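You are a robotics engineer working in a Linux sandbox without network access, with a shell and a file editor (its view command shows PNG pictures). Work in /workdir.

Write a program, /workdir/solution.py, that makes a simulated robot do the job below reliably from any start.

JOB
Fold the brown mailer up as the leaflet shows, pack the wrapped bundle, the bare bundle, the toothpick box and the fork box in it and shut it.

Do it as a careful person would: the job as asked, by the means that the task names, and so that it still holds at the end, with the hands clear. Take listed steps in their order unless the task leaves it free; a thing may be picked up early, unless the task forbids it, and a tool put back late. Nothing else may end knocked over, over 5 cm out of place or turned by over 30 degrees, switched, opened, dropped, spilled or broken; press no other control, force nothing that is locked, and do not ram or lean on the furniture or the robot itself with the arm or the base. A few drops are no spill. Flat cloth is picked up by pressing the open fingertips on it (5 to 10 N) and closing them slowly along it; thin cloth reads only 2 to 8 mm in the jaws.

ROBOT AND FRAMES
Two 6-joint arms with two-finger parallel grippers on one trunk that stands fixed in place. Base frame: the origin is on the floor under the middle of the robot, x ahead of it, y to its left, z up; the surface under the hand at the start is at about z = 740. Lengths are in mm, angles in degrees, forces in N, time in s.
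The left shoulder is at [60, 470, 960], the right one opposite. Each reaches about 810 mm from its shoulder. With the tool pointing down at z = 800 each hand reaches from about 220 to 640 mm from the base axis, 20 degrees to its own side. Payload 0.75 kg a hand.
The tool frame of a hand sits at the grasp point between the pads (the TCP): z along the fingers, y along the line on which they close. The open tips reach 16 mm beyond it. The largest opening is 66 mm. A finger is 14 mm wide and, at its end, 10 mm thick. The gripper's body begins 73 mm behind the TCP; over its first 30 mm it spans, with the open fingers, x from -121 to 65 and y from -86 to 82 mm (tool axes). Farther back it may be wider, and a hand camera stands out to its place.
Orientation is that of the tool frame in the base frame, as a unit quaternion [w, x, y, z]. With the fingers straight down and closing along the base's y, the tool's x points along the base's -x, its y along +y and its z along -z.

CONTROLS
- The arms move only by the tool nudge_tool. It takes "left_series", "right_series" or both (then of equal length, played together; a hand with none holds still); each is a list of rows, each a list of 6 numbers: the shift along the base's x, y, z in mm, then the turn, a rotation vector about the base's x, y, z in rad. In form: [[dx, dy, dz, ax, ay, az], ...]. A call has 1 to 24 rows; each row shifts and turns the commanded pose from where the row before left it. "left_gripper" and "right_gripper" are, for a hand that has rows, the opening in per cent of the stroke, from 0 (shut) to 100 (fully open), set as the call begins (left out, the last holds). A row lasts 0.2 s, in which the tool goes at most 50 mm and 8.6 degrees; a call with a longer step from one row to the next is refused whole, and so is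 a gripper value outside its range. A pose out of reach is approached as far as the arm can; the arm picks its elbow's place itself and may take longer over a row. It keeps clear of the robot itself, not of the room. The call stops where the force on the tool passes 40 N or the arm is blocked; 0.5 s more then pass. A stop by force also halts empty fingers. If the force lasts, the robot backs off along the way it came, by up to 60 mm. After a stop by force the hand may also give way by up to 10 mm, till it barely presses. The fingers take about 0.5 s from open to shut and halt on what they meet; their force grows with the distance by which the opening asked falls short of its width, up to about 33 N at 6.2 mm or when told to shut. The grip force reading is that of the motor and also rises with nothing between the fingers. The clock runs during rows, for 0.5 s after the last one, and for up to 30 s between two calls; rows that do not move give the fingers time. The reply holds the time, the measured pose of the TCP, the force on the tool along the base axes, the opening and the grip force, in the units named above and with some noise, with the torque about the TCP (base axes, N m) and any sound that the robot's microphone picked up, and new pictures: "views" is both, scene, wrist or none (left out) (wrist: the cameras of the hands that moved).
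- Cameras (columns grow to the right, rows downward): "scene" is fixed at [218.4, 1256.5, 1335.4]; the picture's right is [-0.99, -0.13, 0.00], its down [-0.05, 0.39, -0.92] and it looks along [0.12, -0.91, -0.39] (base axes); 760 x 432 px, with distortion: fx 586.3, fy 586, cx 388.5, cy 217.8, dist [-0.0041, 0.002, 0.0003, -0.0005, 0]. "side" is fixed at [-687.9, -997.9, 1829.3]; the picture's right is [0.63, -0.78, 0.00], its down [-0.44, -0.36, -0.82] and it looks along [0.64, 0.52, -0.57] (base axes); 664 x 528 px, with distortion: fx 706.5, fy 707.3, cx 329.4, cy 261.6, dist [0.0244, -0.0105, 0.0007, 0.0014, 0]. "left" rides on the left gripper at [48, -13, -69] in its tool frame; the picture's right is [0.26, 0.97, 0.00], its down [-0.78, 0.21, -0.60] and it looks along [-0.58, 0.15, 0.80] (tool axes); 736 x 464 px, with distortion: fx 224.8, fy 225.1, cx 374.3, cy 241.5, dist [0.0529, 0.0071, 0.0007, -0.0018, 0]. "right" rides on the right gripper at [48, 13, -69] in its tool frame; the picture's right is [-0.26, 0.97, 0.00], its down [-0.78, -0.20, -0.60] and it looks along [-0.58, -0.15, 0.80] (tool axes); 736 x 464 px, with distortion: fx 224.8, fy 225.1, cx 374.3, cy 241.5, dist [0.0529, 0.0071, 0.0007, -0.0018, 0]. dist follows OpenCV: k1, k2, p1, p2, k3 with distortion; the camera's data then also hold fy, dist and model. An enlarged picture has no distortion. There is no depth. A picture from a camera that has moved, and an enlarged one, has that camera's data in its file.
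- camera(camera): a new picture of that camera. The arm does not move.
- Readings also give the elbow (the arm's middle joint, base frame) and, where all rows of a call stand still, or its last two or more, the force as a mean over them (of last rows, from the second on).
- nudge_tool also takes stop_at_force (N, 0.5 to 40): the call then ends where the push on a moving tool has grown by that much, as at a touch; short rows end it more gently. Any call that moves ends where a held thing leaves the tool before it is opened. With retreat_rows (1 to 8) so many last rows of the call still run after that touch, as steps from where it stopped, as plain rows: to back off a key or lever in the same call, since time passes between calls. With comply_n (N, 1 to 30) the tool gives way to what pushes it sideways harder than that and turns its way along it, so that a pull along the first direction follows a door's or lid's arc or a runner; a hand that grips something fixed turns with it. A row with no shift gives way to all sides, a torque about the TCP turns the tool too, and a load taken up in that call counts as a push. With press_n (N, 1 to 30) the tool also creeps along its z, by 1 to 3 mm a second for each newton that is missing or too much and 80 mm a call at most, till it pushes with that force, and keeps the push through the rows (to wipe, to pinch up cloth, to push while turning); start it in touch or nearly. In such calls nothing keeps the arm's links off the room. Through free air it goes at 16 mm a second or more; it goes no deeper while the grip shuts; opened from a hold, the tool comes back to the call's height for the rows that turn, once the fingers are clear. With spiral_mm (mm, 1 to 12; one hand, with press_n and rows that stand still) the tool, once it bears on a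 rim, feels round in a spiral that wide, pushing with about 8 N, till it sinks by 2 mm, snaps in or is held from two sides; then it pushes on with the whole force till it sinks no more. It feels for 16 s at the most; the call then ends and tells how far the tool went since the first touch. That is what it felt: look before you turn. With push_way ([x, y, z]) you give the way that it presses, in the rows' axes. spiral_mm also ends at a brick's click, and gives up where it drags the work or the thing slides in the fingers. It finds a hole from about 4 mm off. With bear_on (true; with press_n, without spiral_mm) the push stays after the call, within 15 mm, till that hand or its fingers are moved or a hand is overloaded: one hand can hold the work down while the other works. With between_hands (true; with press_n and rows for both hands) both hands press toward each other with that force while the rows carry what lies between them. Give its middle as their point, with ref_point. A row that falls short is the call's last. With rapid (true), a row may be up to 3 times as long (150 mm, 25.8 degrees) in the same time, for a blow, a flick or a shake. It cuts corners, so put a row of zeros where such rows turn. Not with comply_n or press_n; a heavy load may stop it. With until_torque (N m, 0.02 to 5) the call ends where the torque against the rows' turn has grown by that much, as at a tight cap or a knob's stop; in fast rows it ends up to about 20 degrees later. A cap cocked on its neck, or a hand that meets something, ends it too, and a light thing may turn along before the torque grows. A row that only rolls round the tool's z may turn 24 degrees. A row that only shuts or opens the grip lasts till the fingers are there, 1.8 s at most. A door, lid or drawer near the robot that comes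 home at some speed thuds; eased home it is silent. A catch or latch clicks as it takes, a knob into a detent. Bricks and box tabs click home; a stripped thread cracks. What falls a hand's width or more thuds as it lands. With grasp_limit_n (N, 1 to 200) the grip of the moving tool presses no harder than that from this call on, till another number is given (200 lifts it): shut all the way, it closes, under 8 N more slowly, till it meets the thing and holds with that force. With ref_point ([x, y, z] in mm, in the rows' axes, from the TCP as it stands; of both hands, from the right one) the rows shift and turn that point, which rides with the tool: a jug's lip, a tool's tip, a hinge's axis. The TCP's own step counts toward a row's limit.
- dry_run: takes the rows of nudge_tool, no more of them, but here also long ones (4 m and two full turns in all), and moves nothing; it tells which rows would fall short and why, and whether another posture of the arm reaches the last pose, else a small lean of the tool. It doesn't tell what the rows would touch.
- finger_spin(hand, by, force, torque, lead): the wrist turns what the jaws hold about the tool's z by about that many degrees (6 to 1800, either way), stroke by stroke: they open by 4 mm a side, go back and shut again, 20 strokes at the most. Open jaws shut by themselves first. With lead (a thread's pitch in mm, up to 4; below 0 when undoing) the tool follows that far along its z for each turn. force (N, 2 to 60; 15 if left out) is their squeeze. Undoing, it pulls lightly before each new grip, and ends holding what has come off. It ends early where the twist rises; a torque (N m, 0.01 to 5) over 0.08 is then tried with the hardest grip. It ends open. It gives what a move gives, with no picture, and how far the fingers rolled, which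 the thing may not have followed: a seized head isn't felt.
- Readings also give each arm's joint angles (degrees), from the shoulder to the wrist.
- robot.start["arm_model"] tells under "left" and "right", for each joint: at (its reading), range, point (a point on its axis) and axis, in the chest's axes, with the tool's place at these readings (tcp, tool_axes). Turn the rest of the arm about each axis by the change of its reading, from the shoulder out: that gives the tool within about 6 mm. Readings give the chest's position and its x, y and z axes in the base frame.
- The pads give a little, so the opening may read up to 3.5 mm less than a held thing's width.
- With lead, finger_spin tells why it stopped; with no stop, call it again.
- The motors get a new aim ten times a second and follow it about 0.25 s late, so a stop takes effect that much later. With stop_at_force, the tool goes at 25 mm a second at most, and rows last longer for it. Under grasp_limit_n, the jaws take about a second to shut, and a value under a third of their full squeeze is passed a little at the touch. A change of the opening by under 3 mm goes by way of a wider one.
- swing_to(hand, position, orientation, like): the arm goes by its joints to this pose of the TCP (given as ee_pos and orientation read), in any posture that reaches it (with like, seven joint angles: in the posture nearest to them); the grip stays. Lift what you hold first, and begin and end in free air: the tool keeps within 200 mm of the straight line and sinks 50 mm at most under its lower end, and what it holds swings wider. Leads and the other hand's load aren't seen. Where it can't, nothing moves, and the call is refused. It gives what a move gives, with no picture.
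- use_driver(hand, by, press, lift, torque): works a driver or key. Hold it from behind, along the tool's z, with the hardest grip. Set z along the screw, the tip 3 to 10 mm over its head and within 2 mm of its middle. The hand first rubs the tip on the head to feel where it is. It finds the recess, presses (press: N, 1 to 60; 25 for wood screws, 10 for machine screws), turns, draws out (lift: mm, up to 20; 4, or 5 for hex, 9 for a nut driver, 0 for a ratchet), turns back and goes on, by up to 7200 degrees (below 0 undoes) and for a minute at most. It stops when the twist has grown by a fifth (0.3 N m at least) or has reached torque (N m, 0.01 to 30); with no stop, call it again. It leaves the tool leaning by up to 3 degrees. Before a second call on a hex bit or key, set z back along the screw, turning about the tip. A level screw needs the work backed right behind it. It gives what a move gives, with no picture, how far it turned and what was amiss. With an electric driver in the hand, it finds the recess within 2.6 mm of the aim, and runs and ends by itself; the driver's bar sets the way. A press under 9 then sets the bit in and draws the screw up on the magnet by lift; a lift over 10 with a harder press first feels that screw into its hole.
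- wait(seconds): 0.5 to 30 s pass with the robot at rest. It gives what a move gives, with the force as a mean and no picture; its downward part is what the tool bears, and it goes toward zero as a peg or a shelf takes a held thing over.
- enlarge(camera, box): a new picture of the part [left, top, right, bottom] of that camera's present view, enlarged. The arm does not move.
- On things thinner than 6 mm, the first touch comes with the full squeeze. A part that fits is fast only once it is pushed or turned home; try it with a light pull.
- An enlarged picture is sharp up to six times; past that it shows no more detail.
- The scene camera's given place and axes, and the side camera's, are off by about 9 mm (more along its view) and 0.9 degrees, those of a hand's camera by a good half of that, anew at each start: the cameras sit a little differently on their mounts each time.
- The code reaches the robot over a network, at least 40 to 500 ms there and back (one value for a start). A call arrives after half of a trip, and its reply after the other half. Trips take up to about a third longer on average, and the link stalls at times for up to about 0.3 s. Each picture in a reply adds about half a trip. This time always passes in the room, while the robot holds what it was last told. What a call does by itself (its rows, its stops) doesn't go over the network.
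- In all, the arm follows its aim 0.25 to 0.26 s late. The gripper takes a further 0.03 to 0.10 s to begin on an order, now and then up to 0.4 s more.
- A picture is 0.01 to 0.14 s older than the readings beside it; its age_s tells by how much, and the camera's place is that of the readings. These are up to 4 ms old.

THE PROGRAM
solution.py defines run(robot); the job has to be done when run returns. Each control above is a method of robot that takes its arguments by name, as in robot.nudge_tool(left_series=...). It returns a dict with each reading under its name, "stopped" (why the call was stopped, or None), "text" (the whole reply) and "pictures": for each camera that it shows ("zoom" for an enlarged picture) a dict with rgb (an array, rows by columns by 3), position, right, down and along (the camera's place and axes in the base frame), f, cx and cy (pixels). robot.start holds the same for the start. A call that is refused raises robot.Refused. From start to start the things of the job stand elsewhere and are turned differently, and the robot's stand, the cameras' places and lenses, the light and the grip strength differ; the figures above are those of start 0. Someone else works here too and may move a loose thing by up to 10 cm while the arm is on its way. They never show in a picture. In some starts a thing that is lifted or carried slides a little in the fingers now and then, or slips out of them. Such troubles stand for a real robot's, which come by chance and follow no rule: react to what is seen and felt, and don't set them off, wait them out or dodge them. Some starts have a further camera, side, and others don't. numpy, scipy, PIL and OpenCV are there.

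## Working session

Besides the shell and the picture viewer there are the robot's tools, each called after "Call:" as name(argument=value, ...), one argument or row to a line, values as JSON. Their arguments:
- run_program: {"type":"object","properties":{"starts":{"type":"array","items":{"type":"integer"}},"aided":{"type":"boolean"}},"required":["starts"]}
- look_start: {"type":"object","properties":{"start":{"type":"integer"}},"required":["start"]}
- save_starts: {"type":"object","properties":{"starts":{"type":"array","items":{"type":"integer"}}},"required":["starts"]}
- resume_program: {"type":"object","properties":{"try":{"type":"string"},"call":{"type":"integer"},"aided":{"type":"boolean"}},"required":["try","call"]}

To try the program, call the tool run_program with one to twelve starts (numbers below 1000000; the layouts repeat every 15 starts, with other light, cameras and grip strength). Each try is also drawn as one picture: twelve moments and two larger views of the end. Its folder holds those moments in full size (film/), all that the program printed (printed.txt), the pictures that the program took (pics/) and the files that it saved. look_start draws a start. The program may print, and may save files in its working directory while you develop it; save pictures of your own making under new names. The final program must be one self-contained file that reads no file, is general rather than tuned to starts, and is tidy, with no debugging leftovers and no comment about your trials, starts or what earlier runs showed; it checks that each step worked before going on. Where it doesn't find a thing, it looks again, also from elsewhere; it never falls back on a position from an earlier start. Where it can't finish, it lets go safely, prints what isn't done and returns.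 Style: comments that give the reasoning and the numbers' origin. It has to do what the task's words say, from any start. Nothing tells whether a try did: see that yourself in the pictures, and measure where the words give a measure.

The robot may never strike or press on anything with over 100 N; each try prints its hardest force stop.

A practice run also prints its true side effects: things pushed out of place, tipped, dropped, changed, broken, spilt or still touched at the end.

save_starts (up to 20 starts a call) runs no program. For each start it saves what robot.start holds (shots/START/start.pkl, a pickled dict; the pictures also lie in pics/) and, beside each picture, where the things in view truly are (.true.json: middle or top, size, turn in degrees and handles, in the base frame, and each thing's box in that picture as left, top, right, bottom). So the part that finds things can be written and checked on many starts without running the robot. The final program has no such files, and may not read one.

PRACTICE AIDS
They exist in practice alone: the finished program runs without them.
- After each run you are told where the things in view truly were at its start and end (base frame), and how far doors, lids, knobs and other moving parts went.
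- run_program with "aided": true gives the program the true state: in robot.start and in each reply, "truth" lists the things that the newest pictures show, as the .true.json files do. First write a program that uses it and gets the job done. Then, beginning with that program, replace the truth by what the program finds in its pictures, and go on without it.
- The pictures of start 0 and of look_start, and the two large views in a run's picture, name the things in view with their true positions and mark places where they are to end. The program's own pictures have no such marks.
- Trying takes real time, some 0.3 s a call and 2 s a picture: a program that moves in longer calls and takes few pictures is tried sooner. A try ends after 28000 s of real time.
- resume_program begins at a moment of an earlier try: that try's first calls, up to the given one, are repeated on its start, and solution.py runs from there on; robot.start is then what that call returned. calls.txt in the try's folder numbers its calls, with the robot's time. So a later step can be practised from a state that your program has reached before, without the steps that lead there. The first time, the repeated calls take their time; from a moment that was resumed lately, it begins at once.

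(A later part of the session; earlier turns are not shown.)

View /workdir/tmp/end_zoom.png

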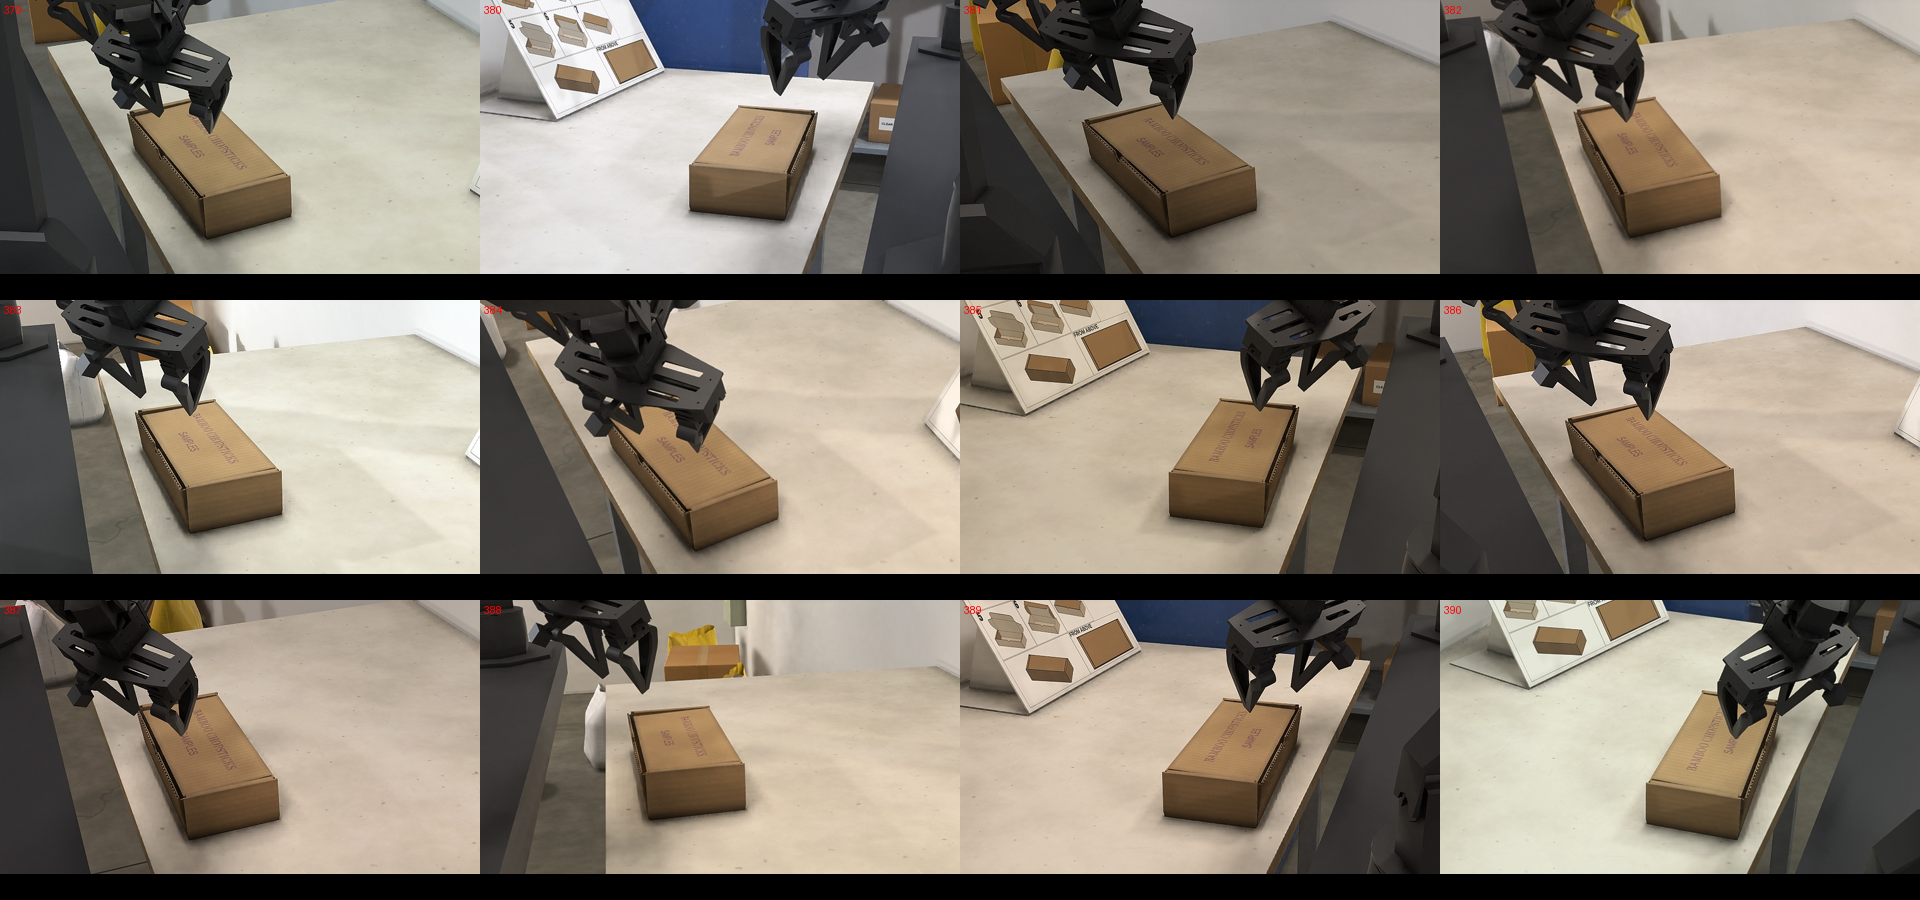

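View /workdir/tmp/end_film.png

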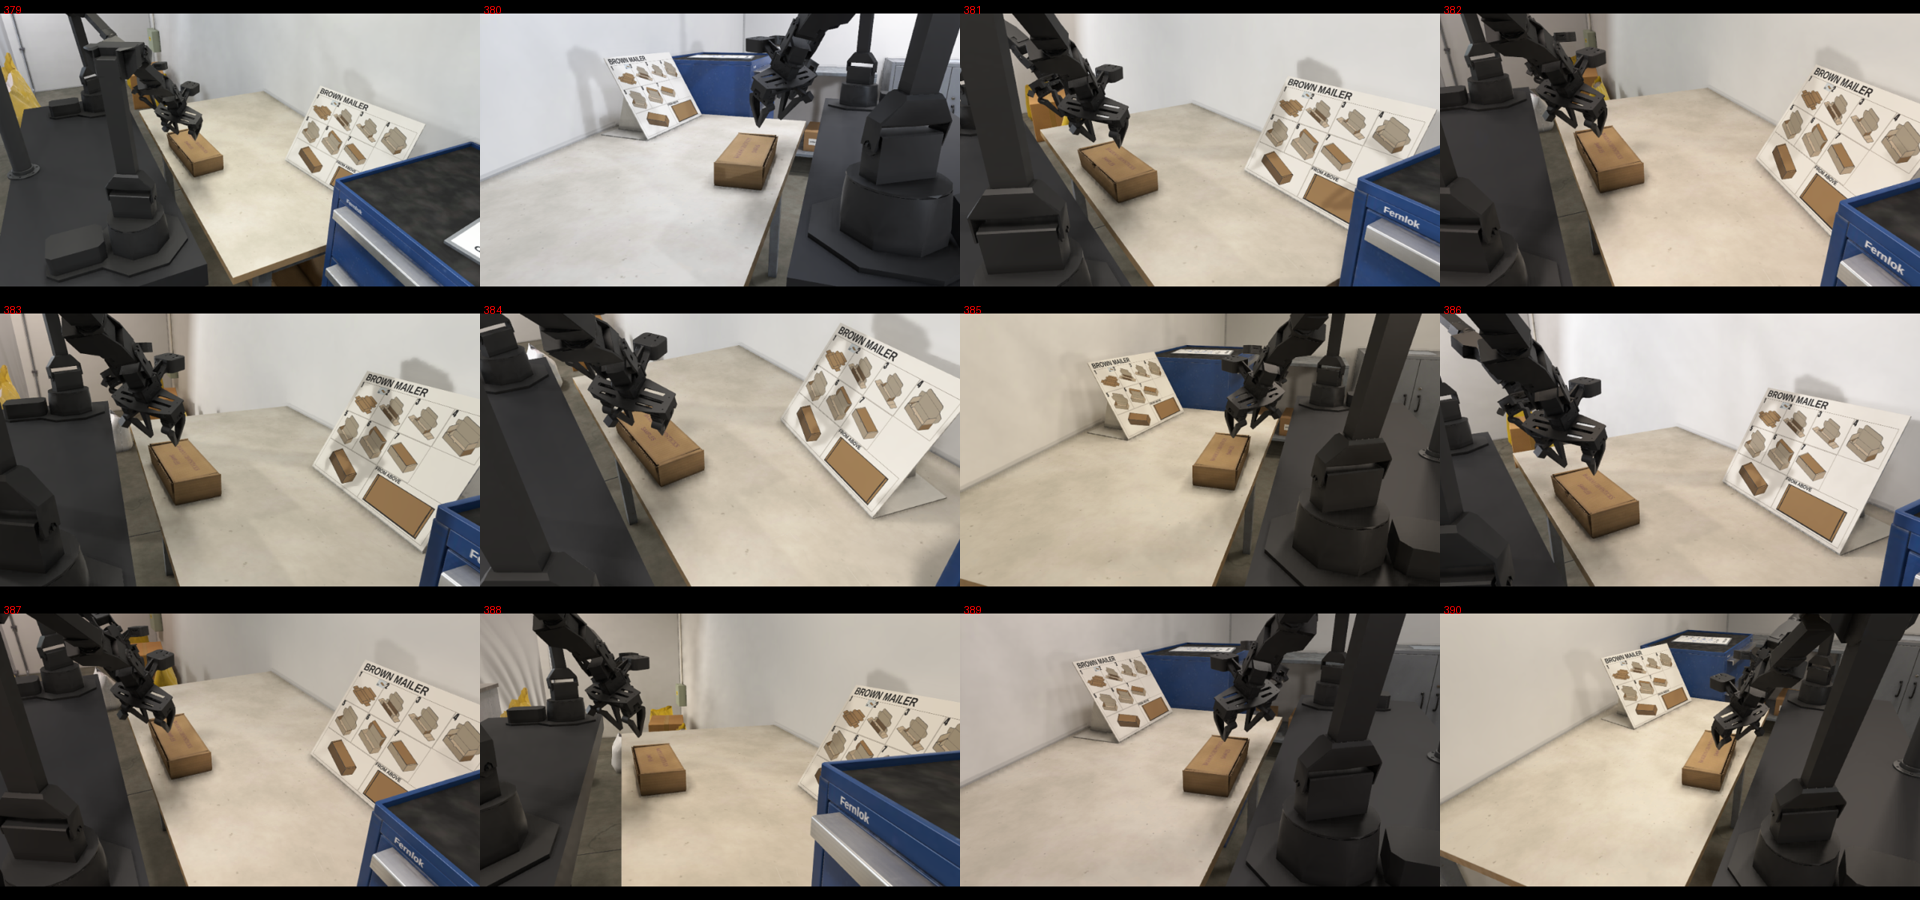

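```bash
cd /workdir; cat > tmp/calldiff.py <<'E'
import glob, difflib
def seq(d):
    out=[]
    for l in open(d+'/calls.txt'):
        p=l.split(); out.append((p[3], float(p[1])))
    return out
ref=seq('runs/099_start387')
for d in sorted(glob.glob('runs/099_*')):
    s=seq(d)
    sm=difflib.SequenceMatcher(None,[a for a,_ in ref],[a for a,_ in s],autojunk=False)
    print(d,len(s))
    for op,i1,i2,j1,j2 in sm.get_opcodes():
        if op!='equal' and (j2-j1)-(i2-i1)>=4:
            print('   ',op,'ref',i1,i2,'this',j1,j2,'t=%.0f'%s[j1][1], ''.join(a[0] for a,_ in s[j1:j2]))
E
python3 tmp/calldiff.py; grep -n "^def \|^class \|    def " solution.py | sed -n 1,200p | cut -c1-110 | tail -90
```

```text
runs/099_start379 517
    insert ref 272 272 this 272 276 t=876 cncn
    insert ref 402 402 this 406 458 t=1242 wnnnnnnnccennncennnnnnnnnnnwnnnnnnnccennncennnnnnnnn
runs/099_start380 493
    insert ref 223 223 this 223 227 t=701 wnwn
    insert ref 402 402 this 409 434 t=1142 wnnnnnnnccennncennnnnnnnn
runs/099_start381 491
    insert ref 223 223 this 223 227 t=758 wnwn
    insert ref 402 402 this 407 432 t=1249 wnnnnnnnccennncennnnnnnnn
runs/099_start382 467
    insert ref 223 223 this 224 228 t=706 wnwn
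runs/099_start383 499
    insert ref 223 223 this 224 228 t=688 wnwn
    insert ref 272 272 this 277 281 t=796 cncn
    insert ref 404 404 this 414 441 t=1129 wnnnnnnnccennncennnnnnnnnnn
runs/099_start384 466
    insert ref 308 308 this 309 313 t=878 ncnc
runs/099_start385 464
    insert ref 206 206 this 204 208 t=638 nwnw
runs/099_start386 468
    insert ref 206 206 this 204 208 t=687 nwnw
    insert ref 272 272 this 274 278 t=884 cncn
runs/099_start387 461
runs/099_start388 488
    insert ref 404 404 this 404 431 t=1201 wnnnnnnnccennncennnnnnnnnnn
runs/099_start389 465
    insert ref 206 206 this 205 209 t=622 nwnw
runs/099_start390 463
1083:    def __init__(self, robot):
1090:    def at(self, hand, place, along=(0, 0, -1), across=(-1, 0, 0), point=TIP):
1095:    def on(self, hand, panel, angles, place, along, across, frame=None):
1101:    def shifted(self, T, *shift):
1105:    def local(self, point):
1108:    def parked(self, hand, like=None):
1118:    def park(self, *hands):
1121:    def travel(self, goals, opening=0.0):
1126:    def withdraw(self):
1146:    def hand_view(self, hand):
1151:    def scene_view(self):
1162:    def look(self, hands, expected=None, mishaps=(), tolerance=0.09):
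1175:    def shows(self, hand, angles):
1180:    def inspect(self, expected=None, mishaps=()):
1187:    def attempt(self, action):
1195:    def until(self, done, action, expected=None, mishaps=(), tries=3):
1205:    def slide(self, target):
1212:        def clamp(gap, up=0.0, squeeze=0.0):
1216:        def through(stages, speed):
1232:    def lies_at(self, target, mm, degrees):
1236:    def line_up(self, target):
1239:    def survey(self):
1262:    def find(self):
1287:class Walls(Cell):
1288:    def hold_down(self, hand, T, force=15.0):
1294:    def pinch(self, hand):
1300:    def lift_edge(self, hand, crease, radius, rest, top, push):
1311:        def finger(angle, lean, roll=0.0, yaw=0.0, corner=0, up=6.0, gap=0.0):
1317:        def first(angle, gap=0.0, roll=-2):
1320:        def bear(poses, forces, rise, speed):
1326:        def arc(angles, forces, rise=1.0):
1329:        def ahead():
1333:        def walk():
1362:    def berth(self):
1368:    def raise_front_edge(self):
1383:    def fold_front_wall(self):
1386:        def grip(angle, frame, x=-86.0):
1389:        def slanted(tilt, x):
1396:        def bend(grips, down):
1416:    def fold_back_wall(self):
1419:        def grip(angle, y=102.0, roll=0.0):
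1422:        def swing(first, last, share=1.0):
1454:    def fold_long_walls(self):
1467:    def stand(self, *names):
1470:    def make_long_walls(self):
1486:class Sides(Walls):
1487:    def hold_floor(self, hand, y=35.0):
1492:    def leave_floor(self, hand):
1497:    def ear_finger(self, hand, wall, angle, gap=0.0):
1508:    def fold_ears(self, hand):
1526:    def make_ears(self, hand):
1530:    def raise_side(self, hand):
1545:    def side_finger(self, hand, y, z, lean, point, x=-25.0):
1550:    def on_inner_wall(self, hand, angle, radius, push, z=64.0):
1557:    def roll_side(self, hand):
1570:    def hook_side(self, hand):
1588:    def lock_side(self, hand):
1599:    def fold_side(self, hand):
1608:    def make_side(self, hand):
1614:    def press_hems(self):
1621:    def level_hems(self):
1640:class Packer(Sides):
1641:    def within(self, points, margin=0.0):
1645:    def seek(self, thing):
1656:    def grasp(self, T):
1663:    def pick(self, hand, thing, T):
1689:    def holds(self, hand, thing):
1693:    def in_jaws(self, hand, thing, held):
1700:    def carrying(self, hand, held, x, y, z, lean=12):
1705:    def route(self, hand, thing, held):
1713:    def put(self, hand, thing, held, place, route):
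1729:    def let_go(self, hand, thing):
1733:    def put_back(self, hand, thing, held, route):
1747:    def lies_inside(self, hand, thing, place):
1761:    def fetch(self, hand, thing, T, place):
1780:    def pack(self, thing, place):
1803:def spoke(angle):
1808:class Lid(Packer):
1809:    def __init__(self, robot):
1817:    def overhang(self):
1821:    def hold_front(self, hand):
1830:    def wing_finger(self, hand, angle, gap=0.0):
1842:    def fold_wing(self, hand):
1856:    def measure_wing(self, name):
1864:    def make_wings(self):
1879:    def set_backstop(self):
1882:        def behind(gap=0.0, up=0.0):
1888:    def break_lid(self):
1891:        def grip(lid, tuck, out=0.0):
1911:    def fork(self, place, lean, finger):
```

```bash
cd /workdir; sed -n 1640,2044p solution.py
```

```text
class Packer(Sides):
    def within(self, points, margin=0.0):
        """Which points are over the mailer's floor."""
        return (np.abs(self.local(points)[..., :2]) < (HALF_DEPTH + margin, HALF_LENGTH)).all(-1)

    def seek(self, thing):
        """Looks down on the table, first on the thing's own side and then from other places."""
        for x, y in ((390, 370), (310, 300), (470, 440), (330, 520)):
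            for hand in (thing.hand, other(thing.hand)):
                above = hand_pose((x, SIDE[hand] * y, TABLE + 235), -EZ, -EX)
                self.move({hand: above}, speed=170, grip={hand: OPEN}, free=[hand])
                T, quality = find_thing(thing, self.hand_view(hand), TABLE)
                if quality > SURE and not self.within(T[:3, 3]):
                    return T
        return None

    def grasp(self, T):
        """The hand across a thing's middle with its fingertips 3 mm over the table, and the way along the thing.
        The camera is toward the robot. Far out the hand leans back to reach."""
        way = T[:3, 0] * np.sign(T[0, 0])
        lean = np.radians(np.interp(T[0, 3], (400, 600), (0, 18)))
        return hand_pose(T[:3, 3] - (7 - PAD_X * np.sin(lean)) * EZ, np.tan(lean) * way - EZ, -way), way

    def pick(self, hand, thing, T):
        """Comes down on the thing in two steps with a look at each, and starts over if it has been moved.
        Returns its pose in the tool frame, or None if it is not in the jaws."""
        step, opening = 0, thing.size[1] + 22
        for _ in range(6):
            G, way = self.grasp(T)
            back, up = ((min(60, T[0, 3] - 290), 105), (0, 38))[step]
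            self.move({hand: pose(p=up * EZ - back * way) @ G}, grip={hand: opening}, free=[hand], pause=1)
            seen, quality = find_thing(thing, self.hand_view(hand), TABLE, T)
            if quality < SURE + 0.05:
                return None
            moved, T = np.linalg.norm(seen[:3, 3] - T[:3, 3]), seen
            step = step + 1 if moved < (30, 8)[step] else 0
            if step == 2:
                break
        else:
            return None
        # The fingers feel for the table, so that they take the thing's whole height.
        G = self.grasp(T)[0]
        self.move({hand: [raised(G, 22), G, (G, -5 * EZ), (G, -1.5 * EZ)]}, speed=50)
        self.set_grip(hand, 0)
        if not self.holds(hand, thing):
            self.set_grip(hand, opening)
            return None
        return inv(self.arms[hand].pose) @ T

    def holds(self, hand, thing):
        """The pads give, so the opening reads up to 3.5 mm less than the thing's width."""
        return abs(self.arms[hand].opening - thing.size[1] + 1.5) < 3.5

    def in_jaws(self, hand, thing, held):
        """The thing's pose in the tool frame, measured anew: it may have slid. The fingers can hide its markings."""
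        view, tool = self.hand_view(hand), self.arms[hand].pose
        match = Match(thing, view, [tool @ held], 18)
        T = match.refine(tool @ held, IN_JAWS)
        return inv(tool) @ T if match.quality(T, marks=False) > 0.55 else held

    def carrying(self, hand, held, x, y, z, lean=12):
        """The hand's pose that puts the thing along the mailer's Y with its middle there, camera outward."""
        R = self.at(hand, (0, 0, 0), (np.tan(np.radians(lean)), 0, -1), EY)[:3, :3]
        return pose(R, apply(self.frame, (x, y, z))) @ pose(np.diag(np.sign(np.diag(held)[:3]))) @ inv(held)

    def route(self, hand, thing, held):
        """From where the hand grips the thing to above the table beside the mailer. The thing goes low, where a slip
        does no harm, and turns only once its ends sweep 35 mm clear of the lid's wing."""
        G, side = self.arms[hand].goal, max(275, WING_END + 35 + thing.size[0] / 2)
        outward = SIDE[hand] * max(0, side - abs(self.local(tip_of(G))[1]))
        return [G, raised(G, 45), self.shifted(G, 0, outward, 45),
                *(self.carrying(hand, held, CARRY_X - 10, SIDE[hand] * side, z) for z in (60, CARRY_Z))]

    def put(self, hand, thing, held, place, route):
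        x, y, level, lean = place
        self.move({hand: route[1]}, speed=60)
        self.move({hand: route[2:] + [self.carrying(hand, held, CARRY_X, y, z) for z in (CARRY_Z, 85)]},
                  speed=130, free=[hand])
        held = self.in_jaws(hand, thing, held)
        # The thing comes down till its near edge, or the finger there, is 1 to 2 mm from what it is to lie on.
        # It tips flat from there when the jaws open.
        s, c = np.sin(np.radians(lean)), np.cos(np.radians(lean))
        width, height = thing.size[1:] / 2
        z = level + max(width * s + height * c + 2, (width + PAD_Y + 3) * s + (TIP[2] - held[2, 3]) * c + 1)
        x += width * c - height * s - width
        stages = ((CARRY_X, y, 80), (x - 6, y, z + 8, lean - 3), (x, y, z, lean))
        self.move({hand: [self.carrying(hand, held, *stage) for stage in stages]}, speed=60)
        self.let_go(hand, thing)

    def let_go(self, hand, thing):
        self.set_grip(hand, thing.size[1] + 6)
        self.move({hand: self.back_off(hand, 25)}, speed=40)

    def put_back(self, hand, thing, held, route):
        """Lays a thing down where it was taken, by the way it came."""
        tip = tip_of(self.arms[hand].pose)
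        path = [*route[:0:-1], raised(route[0], 3)]
        if np.linalg.norm(tip - tip_of(route[0])) < 60:
            path = path[-2:]
        elif tip[2] > TABLE + 65 or self.within(tip):
            path.insert(0, self.carrying(hand, held, CARRY_X, self.local(tip)[1], CARRY_Z))
        else:
            path = path[1:]
        for T in path:
            self.lean_on({hand: T}, speed=80)
        self.let_go(hand, thing)

    def lies_inside(self, hand, thing, place):
        """Looks into the mailer, then at the mailer itself, and tells whether the thing lies in it."""
        x, y, level, _ = place
        guesses = [self.frame @ pose(rot(EZ, yaw), (x, y, level + thing.size[2] / 2)) for yaw in (90, -90)]
        for spot in ((-30, 45 + SIDE[hand] * y, 115), (-45, 75 + SIDE[hand] * y, 150)):
            self.move({hand: self.at(hand, spot, (0.2, 0, -1), EY)}, grip={hand: thing.size[1] + 6})
            view = self.hand_view(hand)
            T, quality = max((find_thing(thing, view, TABLE + level, guess) for guess in guesses),
                             key=lambda found: found[1])
            if quality > SURE:
                break
        self.inspect()
        return quality > SURE and self.within(thing.edges(T), 5).all()

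    def fetch(self, hand, thing, T, place):
        """Takes a thing into the mailer, and tells whether it may have got there."""
        route = None
        try:
            held = self.pick(hand, thing, T)
            if held is None:
                self.move({hand: raised(self.arms[hand].goal, 60)})
                return False
            route = self.route(hand, thing, held)
            self.put(hand, thing, held, place, route)
        except Trouble as trouble:
            print(f"Carrying the {thing.name} broke off:", trouble)
            if route and self.holds(hand, thing):
                self.put_back(hand, thing, held, route)
            self.withdraw()
            self.inspect()
            self.travel({hand: self.at(hand, (-30, 200, 130), (0.2, 0, -1), EY)})
        return True

    def pack(self, thing, place):
        for _ in range(5):
            self.park(*HANDS)
            T = self.seek(thing)
            if T is None:       # it is not on the table, so it can only be in the mailer
                hand = thing.hand
                self.travel({hand: self.at(hand, (-30, 200, 130), (0.2, 0, -1), EY)})
            else:
                hand = "left" if T[1, 3] > self.frame[1, 3] else "right"
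            if (T is None or self.fetch(hand, thing, T, place)) and self.lies_inside(hand, thing, place):
                return
            if T is None:
                raise Trouble(f"the {thing.name} is nowhere to be seen")
        raise Trouble(f"the {thing.name} has not got into the mailer in 5 tries")


# ---------------------------------------------------------------------------
# Wings, tuck flap and lid
# ---------------------------------------------------------------------------
LID = TUCK_X - LID_X
HINGE = np.array([HALF_DEPTH, -98, WALL + CARD / 2])    # a point on the lid's crease, in line with the right fingers


def spoke(angle):
    """A direction in the mailer's cross-section, counted from its X over the top. A shut lid points along 180."""
    return np.array([np.cos(np.radians(angle)), 0, np.sin(np.radians(angle))])


class Lid(Packer):
    def __init__(self, robot):
        super().__init__(robot)
        # A wing that rests at 80 degrees or less lands on the side wall's hem instead of going inside.
        self.wing_least = 85.0
        self.wing_aims = dict.fromkeys(HANDS, 135.0)
        self.deeper = 0.0       # how many mm more the tuck flap is pushed in, once it has missed its way
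        self.pressed_home = False

    def overhang(self):
        """The X of the tuck flap's edge, which a hand over the mailer has to keep in front of."""
        return apply(panel_poses(np.eye(4), self.angles)["tuck"], (TUCK_END, 0, 0))[0]

    def hold_front(self, hand):
        """Holds the floor down in the strip that the packed things leave free at the front. Returns the way out."""
        T = self.at(hand, (-35, 0, CARD), (np.interp(self.overhang(), (0, 50), (0.08, -0.06)), -0.2, -1), EX)
        way_out = [T, raised(T, 68), self.shifted(T, min(0, self.overhang() - 50), 0, 85)]
        self.travel({hand: way_out[2]})
        self.move({hand: way_out[1]})
        self.hold_down(hand, T, 22.0)
        return way_out

    def wing_finger(self, hand, angle, gap=0.0):
        """The shut fingers' end against a wing's outer face, and the push that turns the wing. The lid and the back
        wall give elastically under that push, by up to 5 and 4 degrees, and the fingers follow them."""
        load = np.interp(angle, (0, 15, 45, 90, 135), (0, 0.6, 0.5, 0.2, -0.6))
        angles = {**self.angles, f"{hand} wing": angle, "lid": self.angles["lid"] + 8 * load,
                  "back": self.angles["back"] + 6 * max(load, 0)}
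        wing = panel_poses(self.frame, angles)[f"{hand} wing"]
        R = self.at(hand, (0, 0, 0), (np.interp(angle, (0, 135), (-0.35, 0.4)), -1, -0.3), EZ)[:3, :3]
        stout = np.abs(wing[:3, 2] @ R[:, :2]) @ (PAD_X, PAD_Y)
        place = apply(wing, (176, SIDE[hand] * (WING_Y + 36), -CARD / 2 - stout - gap))
        return pose(R, place - R @ TIP), wing[:3, 2] * np.interp(angle, (0, 15, 90, 135, 150), (0, 4, 3, 4, 6))

    def fold_wing(self, hand):
        rest, aim = self.angles[f"{hand} wing"], self.wing_aims[hand]
        self.park(hand)
        way_out = self.hold_front(other(hand))
        first = self.wing_finger(hand, rest, 14)[0]
        self.move({hand: [raised(first, 40) @ pose(p=(0, 0, -60)), first]}, grip={hand: 0}, free=[hand])
        self.move({hand: [self.wing_finger(hand, a) for a in steps(rest, aim, 10)]}, speed=40)
        self.wait(15)
        self.move({hand: [self.wing_finger(hand, a)[0] for a in steps(aim, 68, 13)]}, speed=50)
        self.move({hand: self.back_off(hand, 60)}, speed=90)
        self.park(hand)
        self.move({other(hand): way_out}, speed=90)
        self.park(other(hand))

    def measure_wing(self, name):
        """A folded wing's angle shows best from above the mailer's middle."""
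        self.inspect({name: 87.0, "back": 88.0})
        self.park("right")
        self.travel({"left": self.at("left", (min(10, self.overhang() - 50), 0, 175), (0.36, -0.15, -1), EX)}, OPEN)
        self.look(["left"], {name: self.angles[name]})
        self.move({"left": self.shifted(self.arms["left"].goal, -60, 0, 0)})

    def make_wings(self):
        """A wing bent too far would stop the tuck flap, so each is brought up to its angle in passes."""
        for _ in range(4):
            for hand in ("right", "left"):
                name = f"{hand} wing"
                if self.angles[name] >= self.wing_least:
                    continue
                self.attempt(partial(self.fold_wing, hand))
                self.measure_wing(name)
                if self.angles[name] > 55:      # else the fingers have slipped, and the aim was not at fault
                    more = (self.wing_least + 4 - self.angles[name]) / 0.6
                    self.wing_aims[hand] = min(self.wing_aims[hand] + more, 160)
        if min(self.angles[f"{hand} wing"] for hand in HANDS) < 80:
            raise Trouble("the lid's wings do not stay folded")

    def set_backstop(self):
        """Sets the right fingers' end on the table behind the back wall, so that the mailer can neither slide nor tip
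        that way. The hand leans away from the lid and its wing."""
        def behind(gap=0.0, up=0.0):
            return self.at("right", (68 + gap, 103, 6.5 + up), (-0.5, -0.65, -1), (-0.42, -1, 0))
        self.travel({"right": self.shifted(behind(20, 15), 0, -70, 30)})
        self.move({"right": behind(14, 15)}, free=["right"])
        self.move({"right": [behind(0, 3), (behind(), -15 * EZ)]}, speed=25)

    def break_lid(self):
        """Pinches the tuck flap from the side and bends first its crease to 96 degrees, then the lid's to 54.
        They stay at about 54 and 32. Under 50, a finger could not push on the flap without sliding off."""
        def grip(lid, tuck, out=0.0):
            angles = {"lid": lid, "tuck": tuck, "back": max(self.angles["back"], np.interp(lid, (0, 15), (80, 90)))}
            return self.on("left", "tuck", angles, (TUCK_X + 28, 102 + out, 0), -EY, EX)
        lid, tuck = self.angles["lid"], self.angles["tuck"]
        self.travel({"left": grip(lid, tuck, 45)}, 44)
        self.move({"left": grip(lid, tuck)}, speed=60)
        self.pinch("left")
        self.move({"left": [(grip(lid + s * (16 - lid), tuck + s * (96 - tuck)), -10 * EZ) for s in steps(0, 1, 0.1)]},
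                  speed=50)
        self.wait(10)
        self.move({"left": [(grip(a, np.interp(a, (16, 25, 54), (96, 82, 62))), -np.interp(a, (16, 40), (10, 5)) * EZ)
                            for a in steps(16, 54, 6)]}, speed=30)
        self.wait(12)
        self.move({"left": [grip(54 - 22 * s, 62 - 8 * s) for s in steps(0, 1, 0.2)]}, speed=50)
        self.set_grip("left", 22)
        self.move({"left": grip(32, 54, 50)}, speed=60)
        self.move({"left": self.at("left", (-50, 240, 190))})
        if not self.look(["left"], {"lid": 32.0, "tuck": 54.0}, tolerance=0.15) or self.angles["lid"] < 20:
            raise Halt("the lid has not stayed bent")

    def fork(self, place, lean, finger):
        """The left hand with its jaws along X and its wrist toward the robot, placed by the end of its near finger (-1)
        or its far one (1). The jaws are fully open: at less, they do not stand still between two springing panels."""
        return self.at("left", place, (np.tan(np.radians(lean)), -0.28, -1), EY, TIP + finger * OPEN / 2 * EY)

    def on_tuck(self, lid, tuck, lean, shift):
        """The near finger's end on the tuck flap's outer face; `lid` and `tuck` are the panels' directions."""
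        proud = CARD / 2 + PAD_Y * max(0, np.sin(np.radians(180 + lean - tuck)))
        return self.fork(HINGE + shift * EX + LID * spoke(lid) + 32 * spoke(tuck) - proud * spoke(tuck + 90), lean, -1)

    def on_lid(self, lid, reach, lean):
        """The far finger's end on the lid, that far from the tuck flap's crease."""
        return self.fork(HINGE + (LID - reach) * spoke(lid) + CARD / 2 * spoke(lid - 90), lean, 1)

    def close_lid(self):
        """By the panels' sizes, the tuck flap's edge reaches the front wall with the lid at 152 degrees, and passes
        inside only if the flap is bent by over 98. So the near finger bends it to 102 while it draws the lid down,
        and to 112 over the wall, where a lean of 149 degrees less than the lid's sets the far finger on the lid.
        From 161 degrees on the wall holds the flap, and the far finger alone presses the lid."""
        stop, arm, axes = self.arms["right"].goal, self.arms["left"], self.frame[:3, :3]
        lid = self.angles["back"] + self.angles["lid"]
        tuck, last = lid + self.angles["tuck"], np.clip(lid + 5, 142, 149)
        strain = np.zeros(3)

        def steer(T, push):
            """Goes to T, and aims the next move beyond its goal by most of what this one fell short."""
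            hold = axes @ (-0.8 * max(0, push[0]), 0, -15)
            self.lean_on({"left": (self.shifted(T, *strain), axes @ push), "right": (stop, hold)}, speed=25)
            miss = (tip_of(T) - tip_of(arm.pose)) @ axes
            strain[:] = np.clip(strain + 0.7 * miss * (1, 0, 1), -18, 18)
        first = self.on_tuck(lid, tuck, 10, WALL * np.cos(np.radians(self.angles["back"])))
        self.move({"left": [self.at("left", (-50, 230, 220), across=EY), raised(first, 35)]},
                  speed=170, grip={"left": OPEN}, free=["left"])
        self.move({"left": raised(first, 4)}, speed=40)
        for s in steps(0, 1, 0.125):
            angle = tuck + s * (last + 102 - tuck)
            steer(self.on_tuck(lid + s ** 0.6 * (last - lid), angle, 10 + s * (last - 157), 3 * s),
                  (2 + 2 * s) * spoke(angle + 90))
        self.look([], {"lid": last - self.angles["back"], "tuck": 100.0})     # the push may have moved the mailer
        for angle in (last + 1, last + 2, *steps(last + 2, 161, 3.5)):
            steer(self.on_tuck(angle, angle + 112, angle - 149, self.deeper),
                  4 * spoke(angle + 202) + np.interp(angle, (142, 150), (3, 6)) * spoke(angle + 90))
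        strain[0] = 0       # that was against the flap
        for angle, reach, lean, force in ((165, 62, 7, 7), (168, 54, 1, 7), (172, 48, -2, 8), (176, 44, -5, 10)):
            steer(self.on_lid(angle, reach, lean), force * spoke(angle + 90))
        if strain[2] < -17:     # the flap's edge stands on the wall, or a wing does
            self.deeper = min(self.deeper + 4, 8)
            return
        self.press_lid([(self.shifted(self.on_lid(182, 44, -8), *strain), 18)])

    def press_lid(self, way):
        """Presses the lid down by these poses and forces, and holds it while its crease sets. Friction keeps it."""
        for T, force in way:
            self.lean_on({"left": (T, -force * EZ)}, speed=20)
        self.wait(30)

    def leave_lid(self):
        """Straight up, so that a lid that springs open again cannot catch on the fingers."""
        T = self.arms["left"].goal
        self.lean_on({"left": T}, speed=30)
        self.lean_on({"left": [raised(T, 20), self.shifted(T, -10, 0, TABLE + 175 - tip_of(T)[2])]}, speed=40)

    def press_home(self):
        """The last degrees hardly show in a picture, so the lid is always pressed once more, near its front."""
        def over(z):
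            return self.at("left", (-20, -20, z), (0, -0.15, -1), EY)
        self.travel({"left": over(125), "right": self.parked("right")})
        self.press_lid([(over(98), 6), (over(60), 7), (over(58), 16)])
        self.leave_lid()
        self.wait(20)       # a lid that is going to creep open does so before it is looked at
        self.pressed_home = True

    def shut_lid(self):
        """Goes on from whatever state the lid is in."""
        back, lid, tuck = (self.angles[name] for name in ("back", "lid", "tuck"))
        home, self.pressed_home = on_table(WORK_X, WORK_Y, WORK_YAW), False
        self.park("left")
        if back + lid > (154 if lid + tuck > 160 else 168):     # only a flap inside the wall lets the lid lie so low
            self.press_home()
            return
        if lid < 25:
            if tuck > 25:       # the flap was bent but not the lid: a wing has caught on a side wall
                self.wing_least += 4
                self.wing_aims = {hand: min(aim + 5, 160) for hand, aim in self.wing_aims.items()}
            self.line_up(home)
            self.make_wings()
        elif not self.lies_at(home, 14, 6):
            self.line_up(home)
        self.set_backstop()
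        stop = self.arms["right"].goal
        if self.angles["lid"] < 25 or self.angles["tuck"] < 47:
            self.break_lid()
        try:
            self.close_lid()
        finally:
            self.leave_lid()
        self.move({"right": [stop, self.shifted(stop, 8, -40, 25)]}, speed=30)
        self.move({"left": self.at("left", (-50, 230, 170), across=EY), "right": self.shifted(stop, 8, -130, 90)})

    def make_lid(self):
        """Within 6 degrees of level, the lid has its wings and its tuck flap inside."""
        # What is left if the step breaks off: the lid half in, sprung open again, or not yet bent.
        mishaps = [{"lid": lid, "tuck": tuck} for lid, tuck in ((70, 100), (48, 60), (10, 48))]
        self.until(lambda: self.pressed_home and self.angles["back"] + self.angles["lid"] > 174, self.shut_lid,
                   {"lid": 91.0, "tuck": 88.0}, mishaps, tries=7)


# ---------------------------------------------------------------------------
# The job
# ---------------------------------------------------------------------------
AGENDA = [("find the mailer", Cell.find),
          ("fold up the front and back wall", Walls.make_long_walls),
          *((f"fold in the {hand} ears", partial(Sides.make_ears, hand=hand)) for hand in HANDS),
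          *((f"lock the {hand} side wall", partial(Sides.make_side, hand=hand)) for hand in HANDS[::-1]),
          ("press the side walls level", Sides.level_hems),
          *((f"pack the {thing.name}", partial(Packer.pack, thing=thing, place=place))
            for thing, place in zip(THINGS, PLACES)),
          ("shut the lid", Lid.make_lid)]


def run(robot):
    """Each step ends with a look from beside the mailer, so the hands are clear when the last one returns."""
    cell, left = None, list(AGENDA)
    try:
        cell = Lid(robot)
        while left:
            left[0][1](cell)
            print("Done:", left.pop(0)[0])
    except Exception as error:      # whatever it is, the hands must not stay in the work
        print("Stopped:", error)
        print("Not done:", ", ".join(name for name, _ in left))
        if cell is not None and cell.frame is not None:
            with suppress(robot.Refused):
                cell.withdraw()
```

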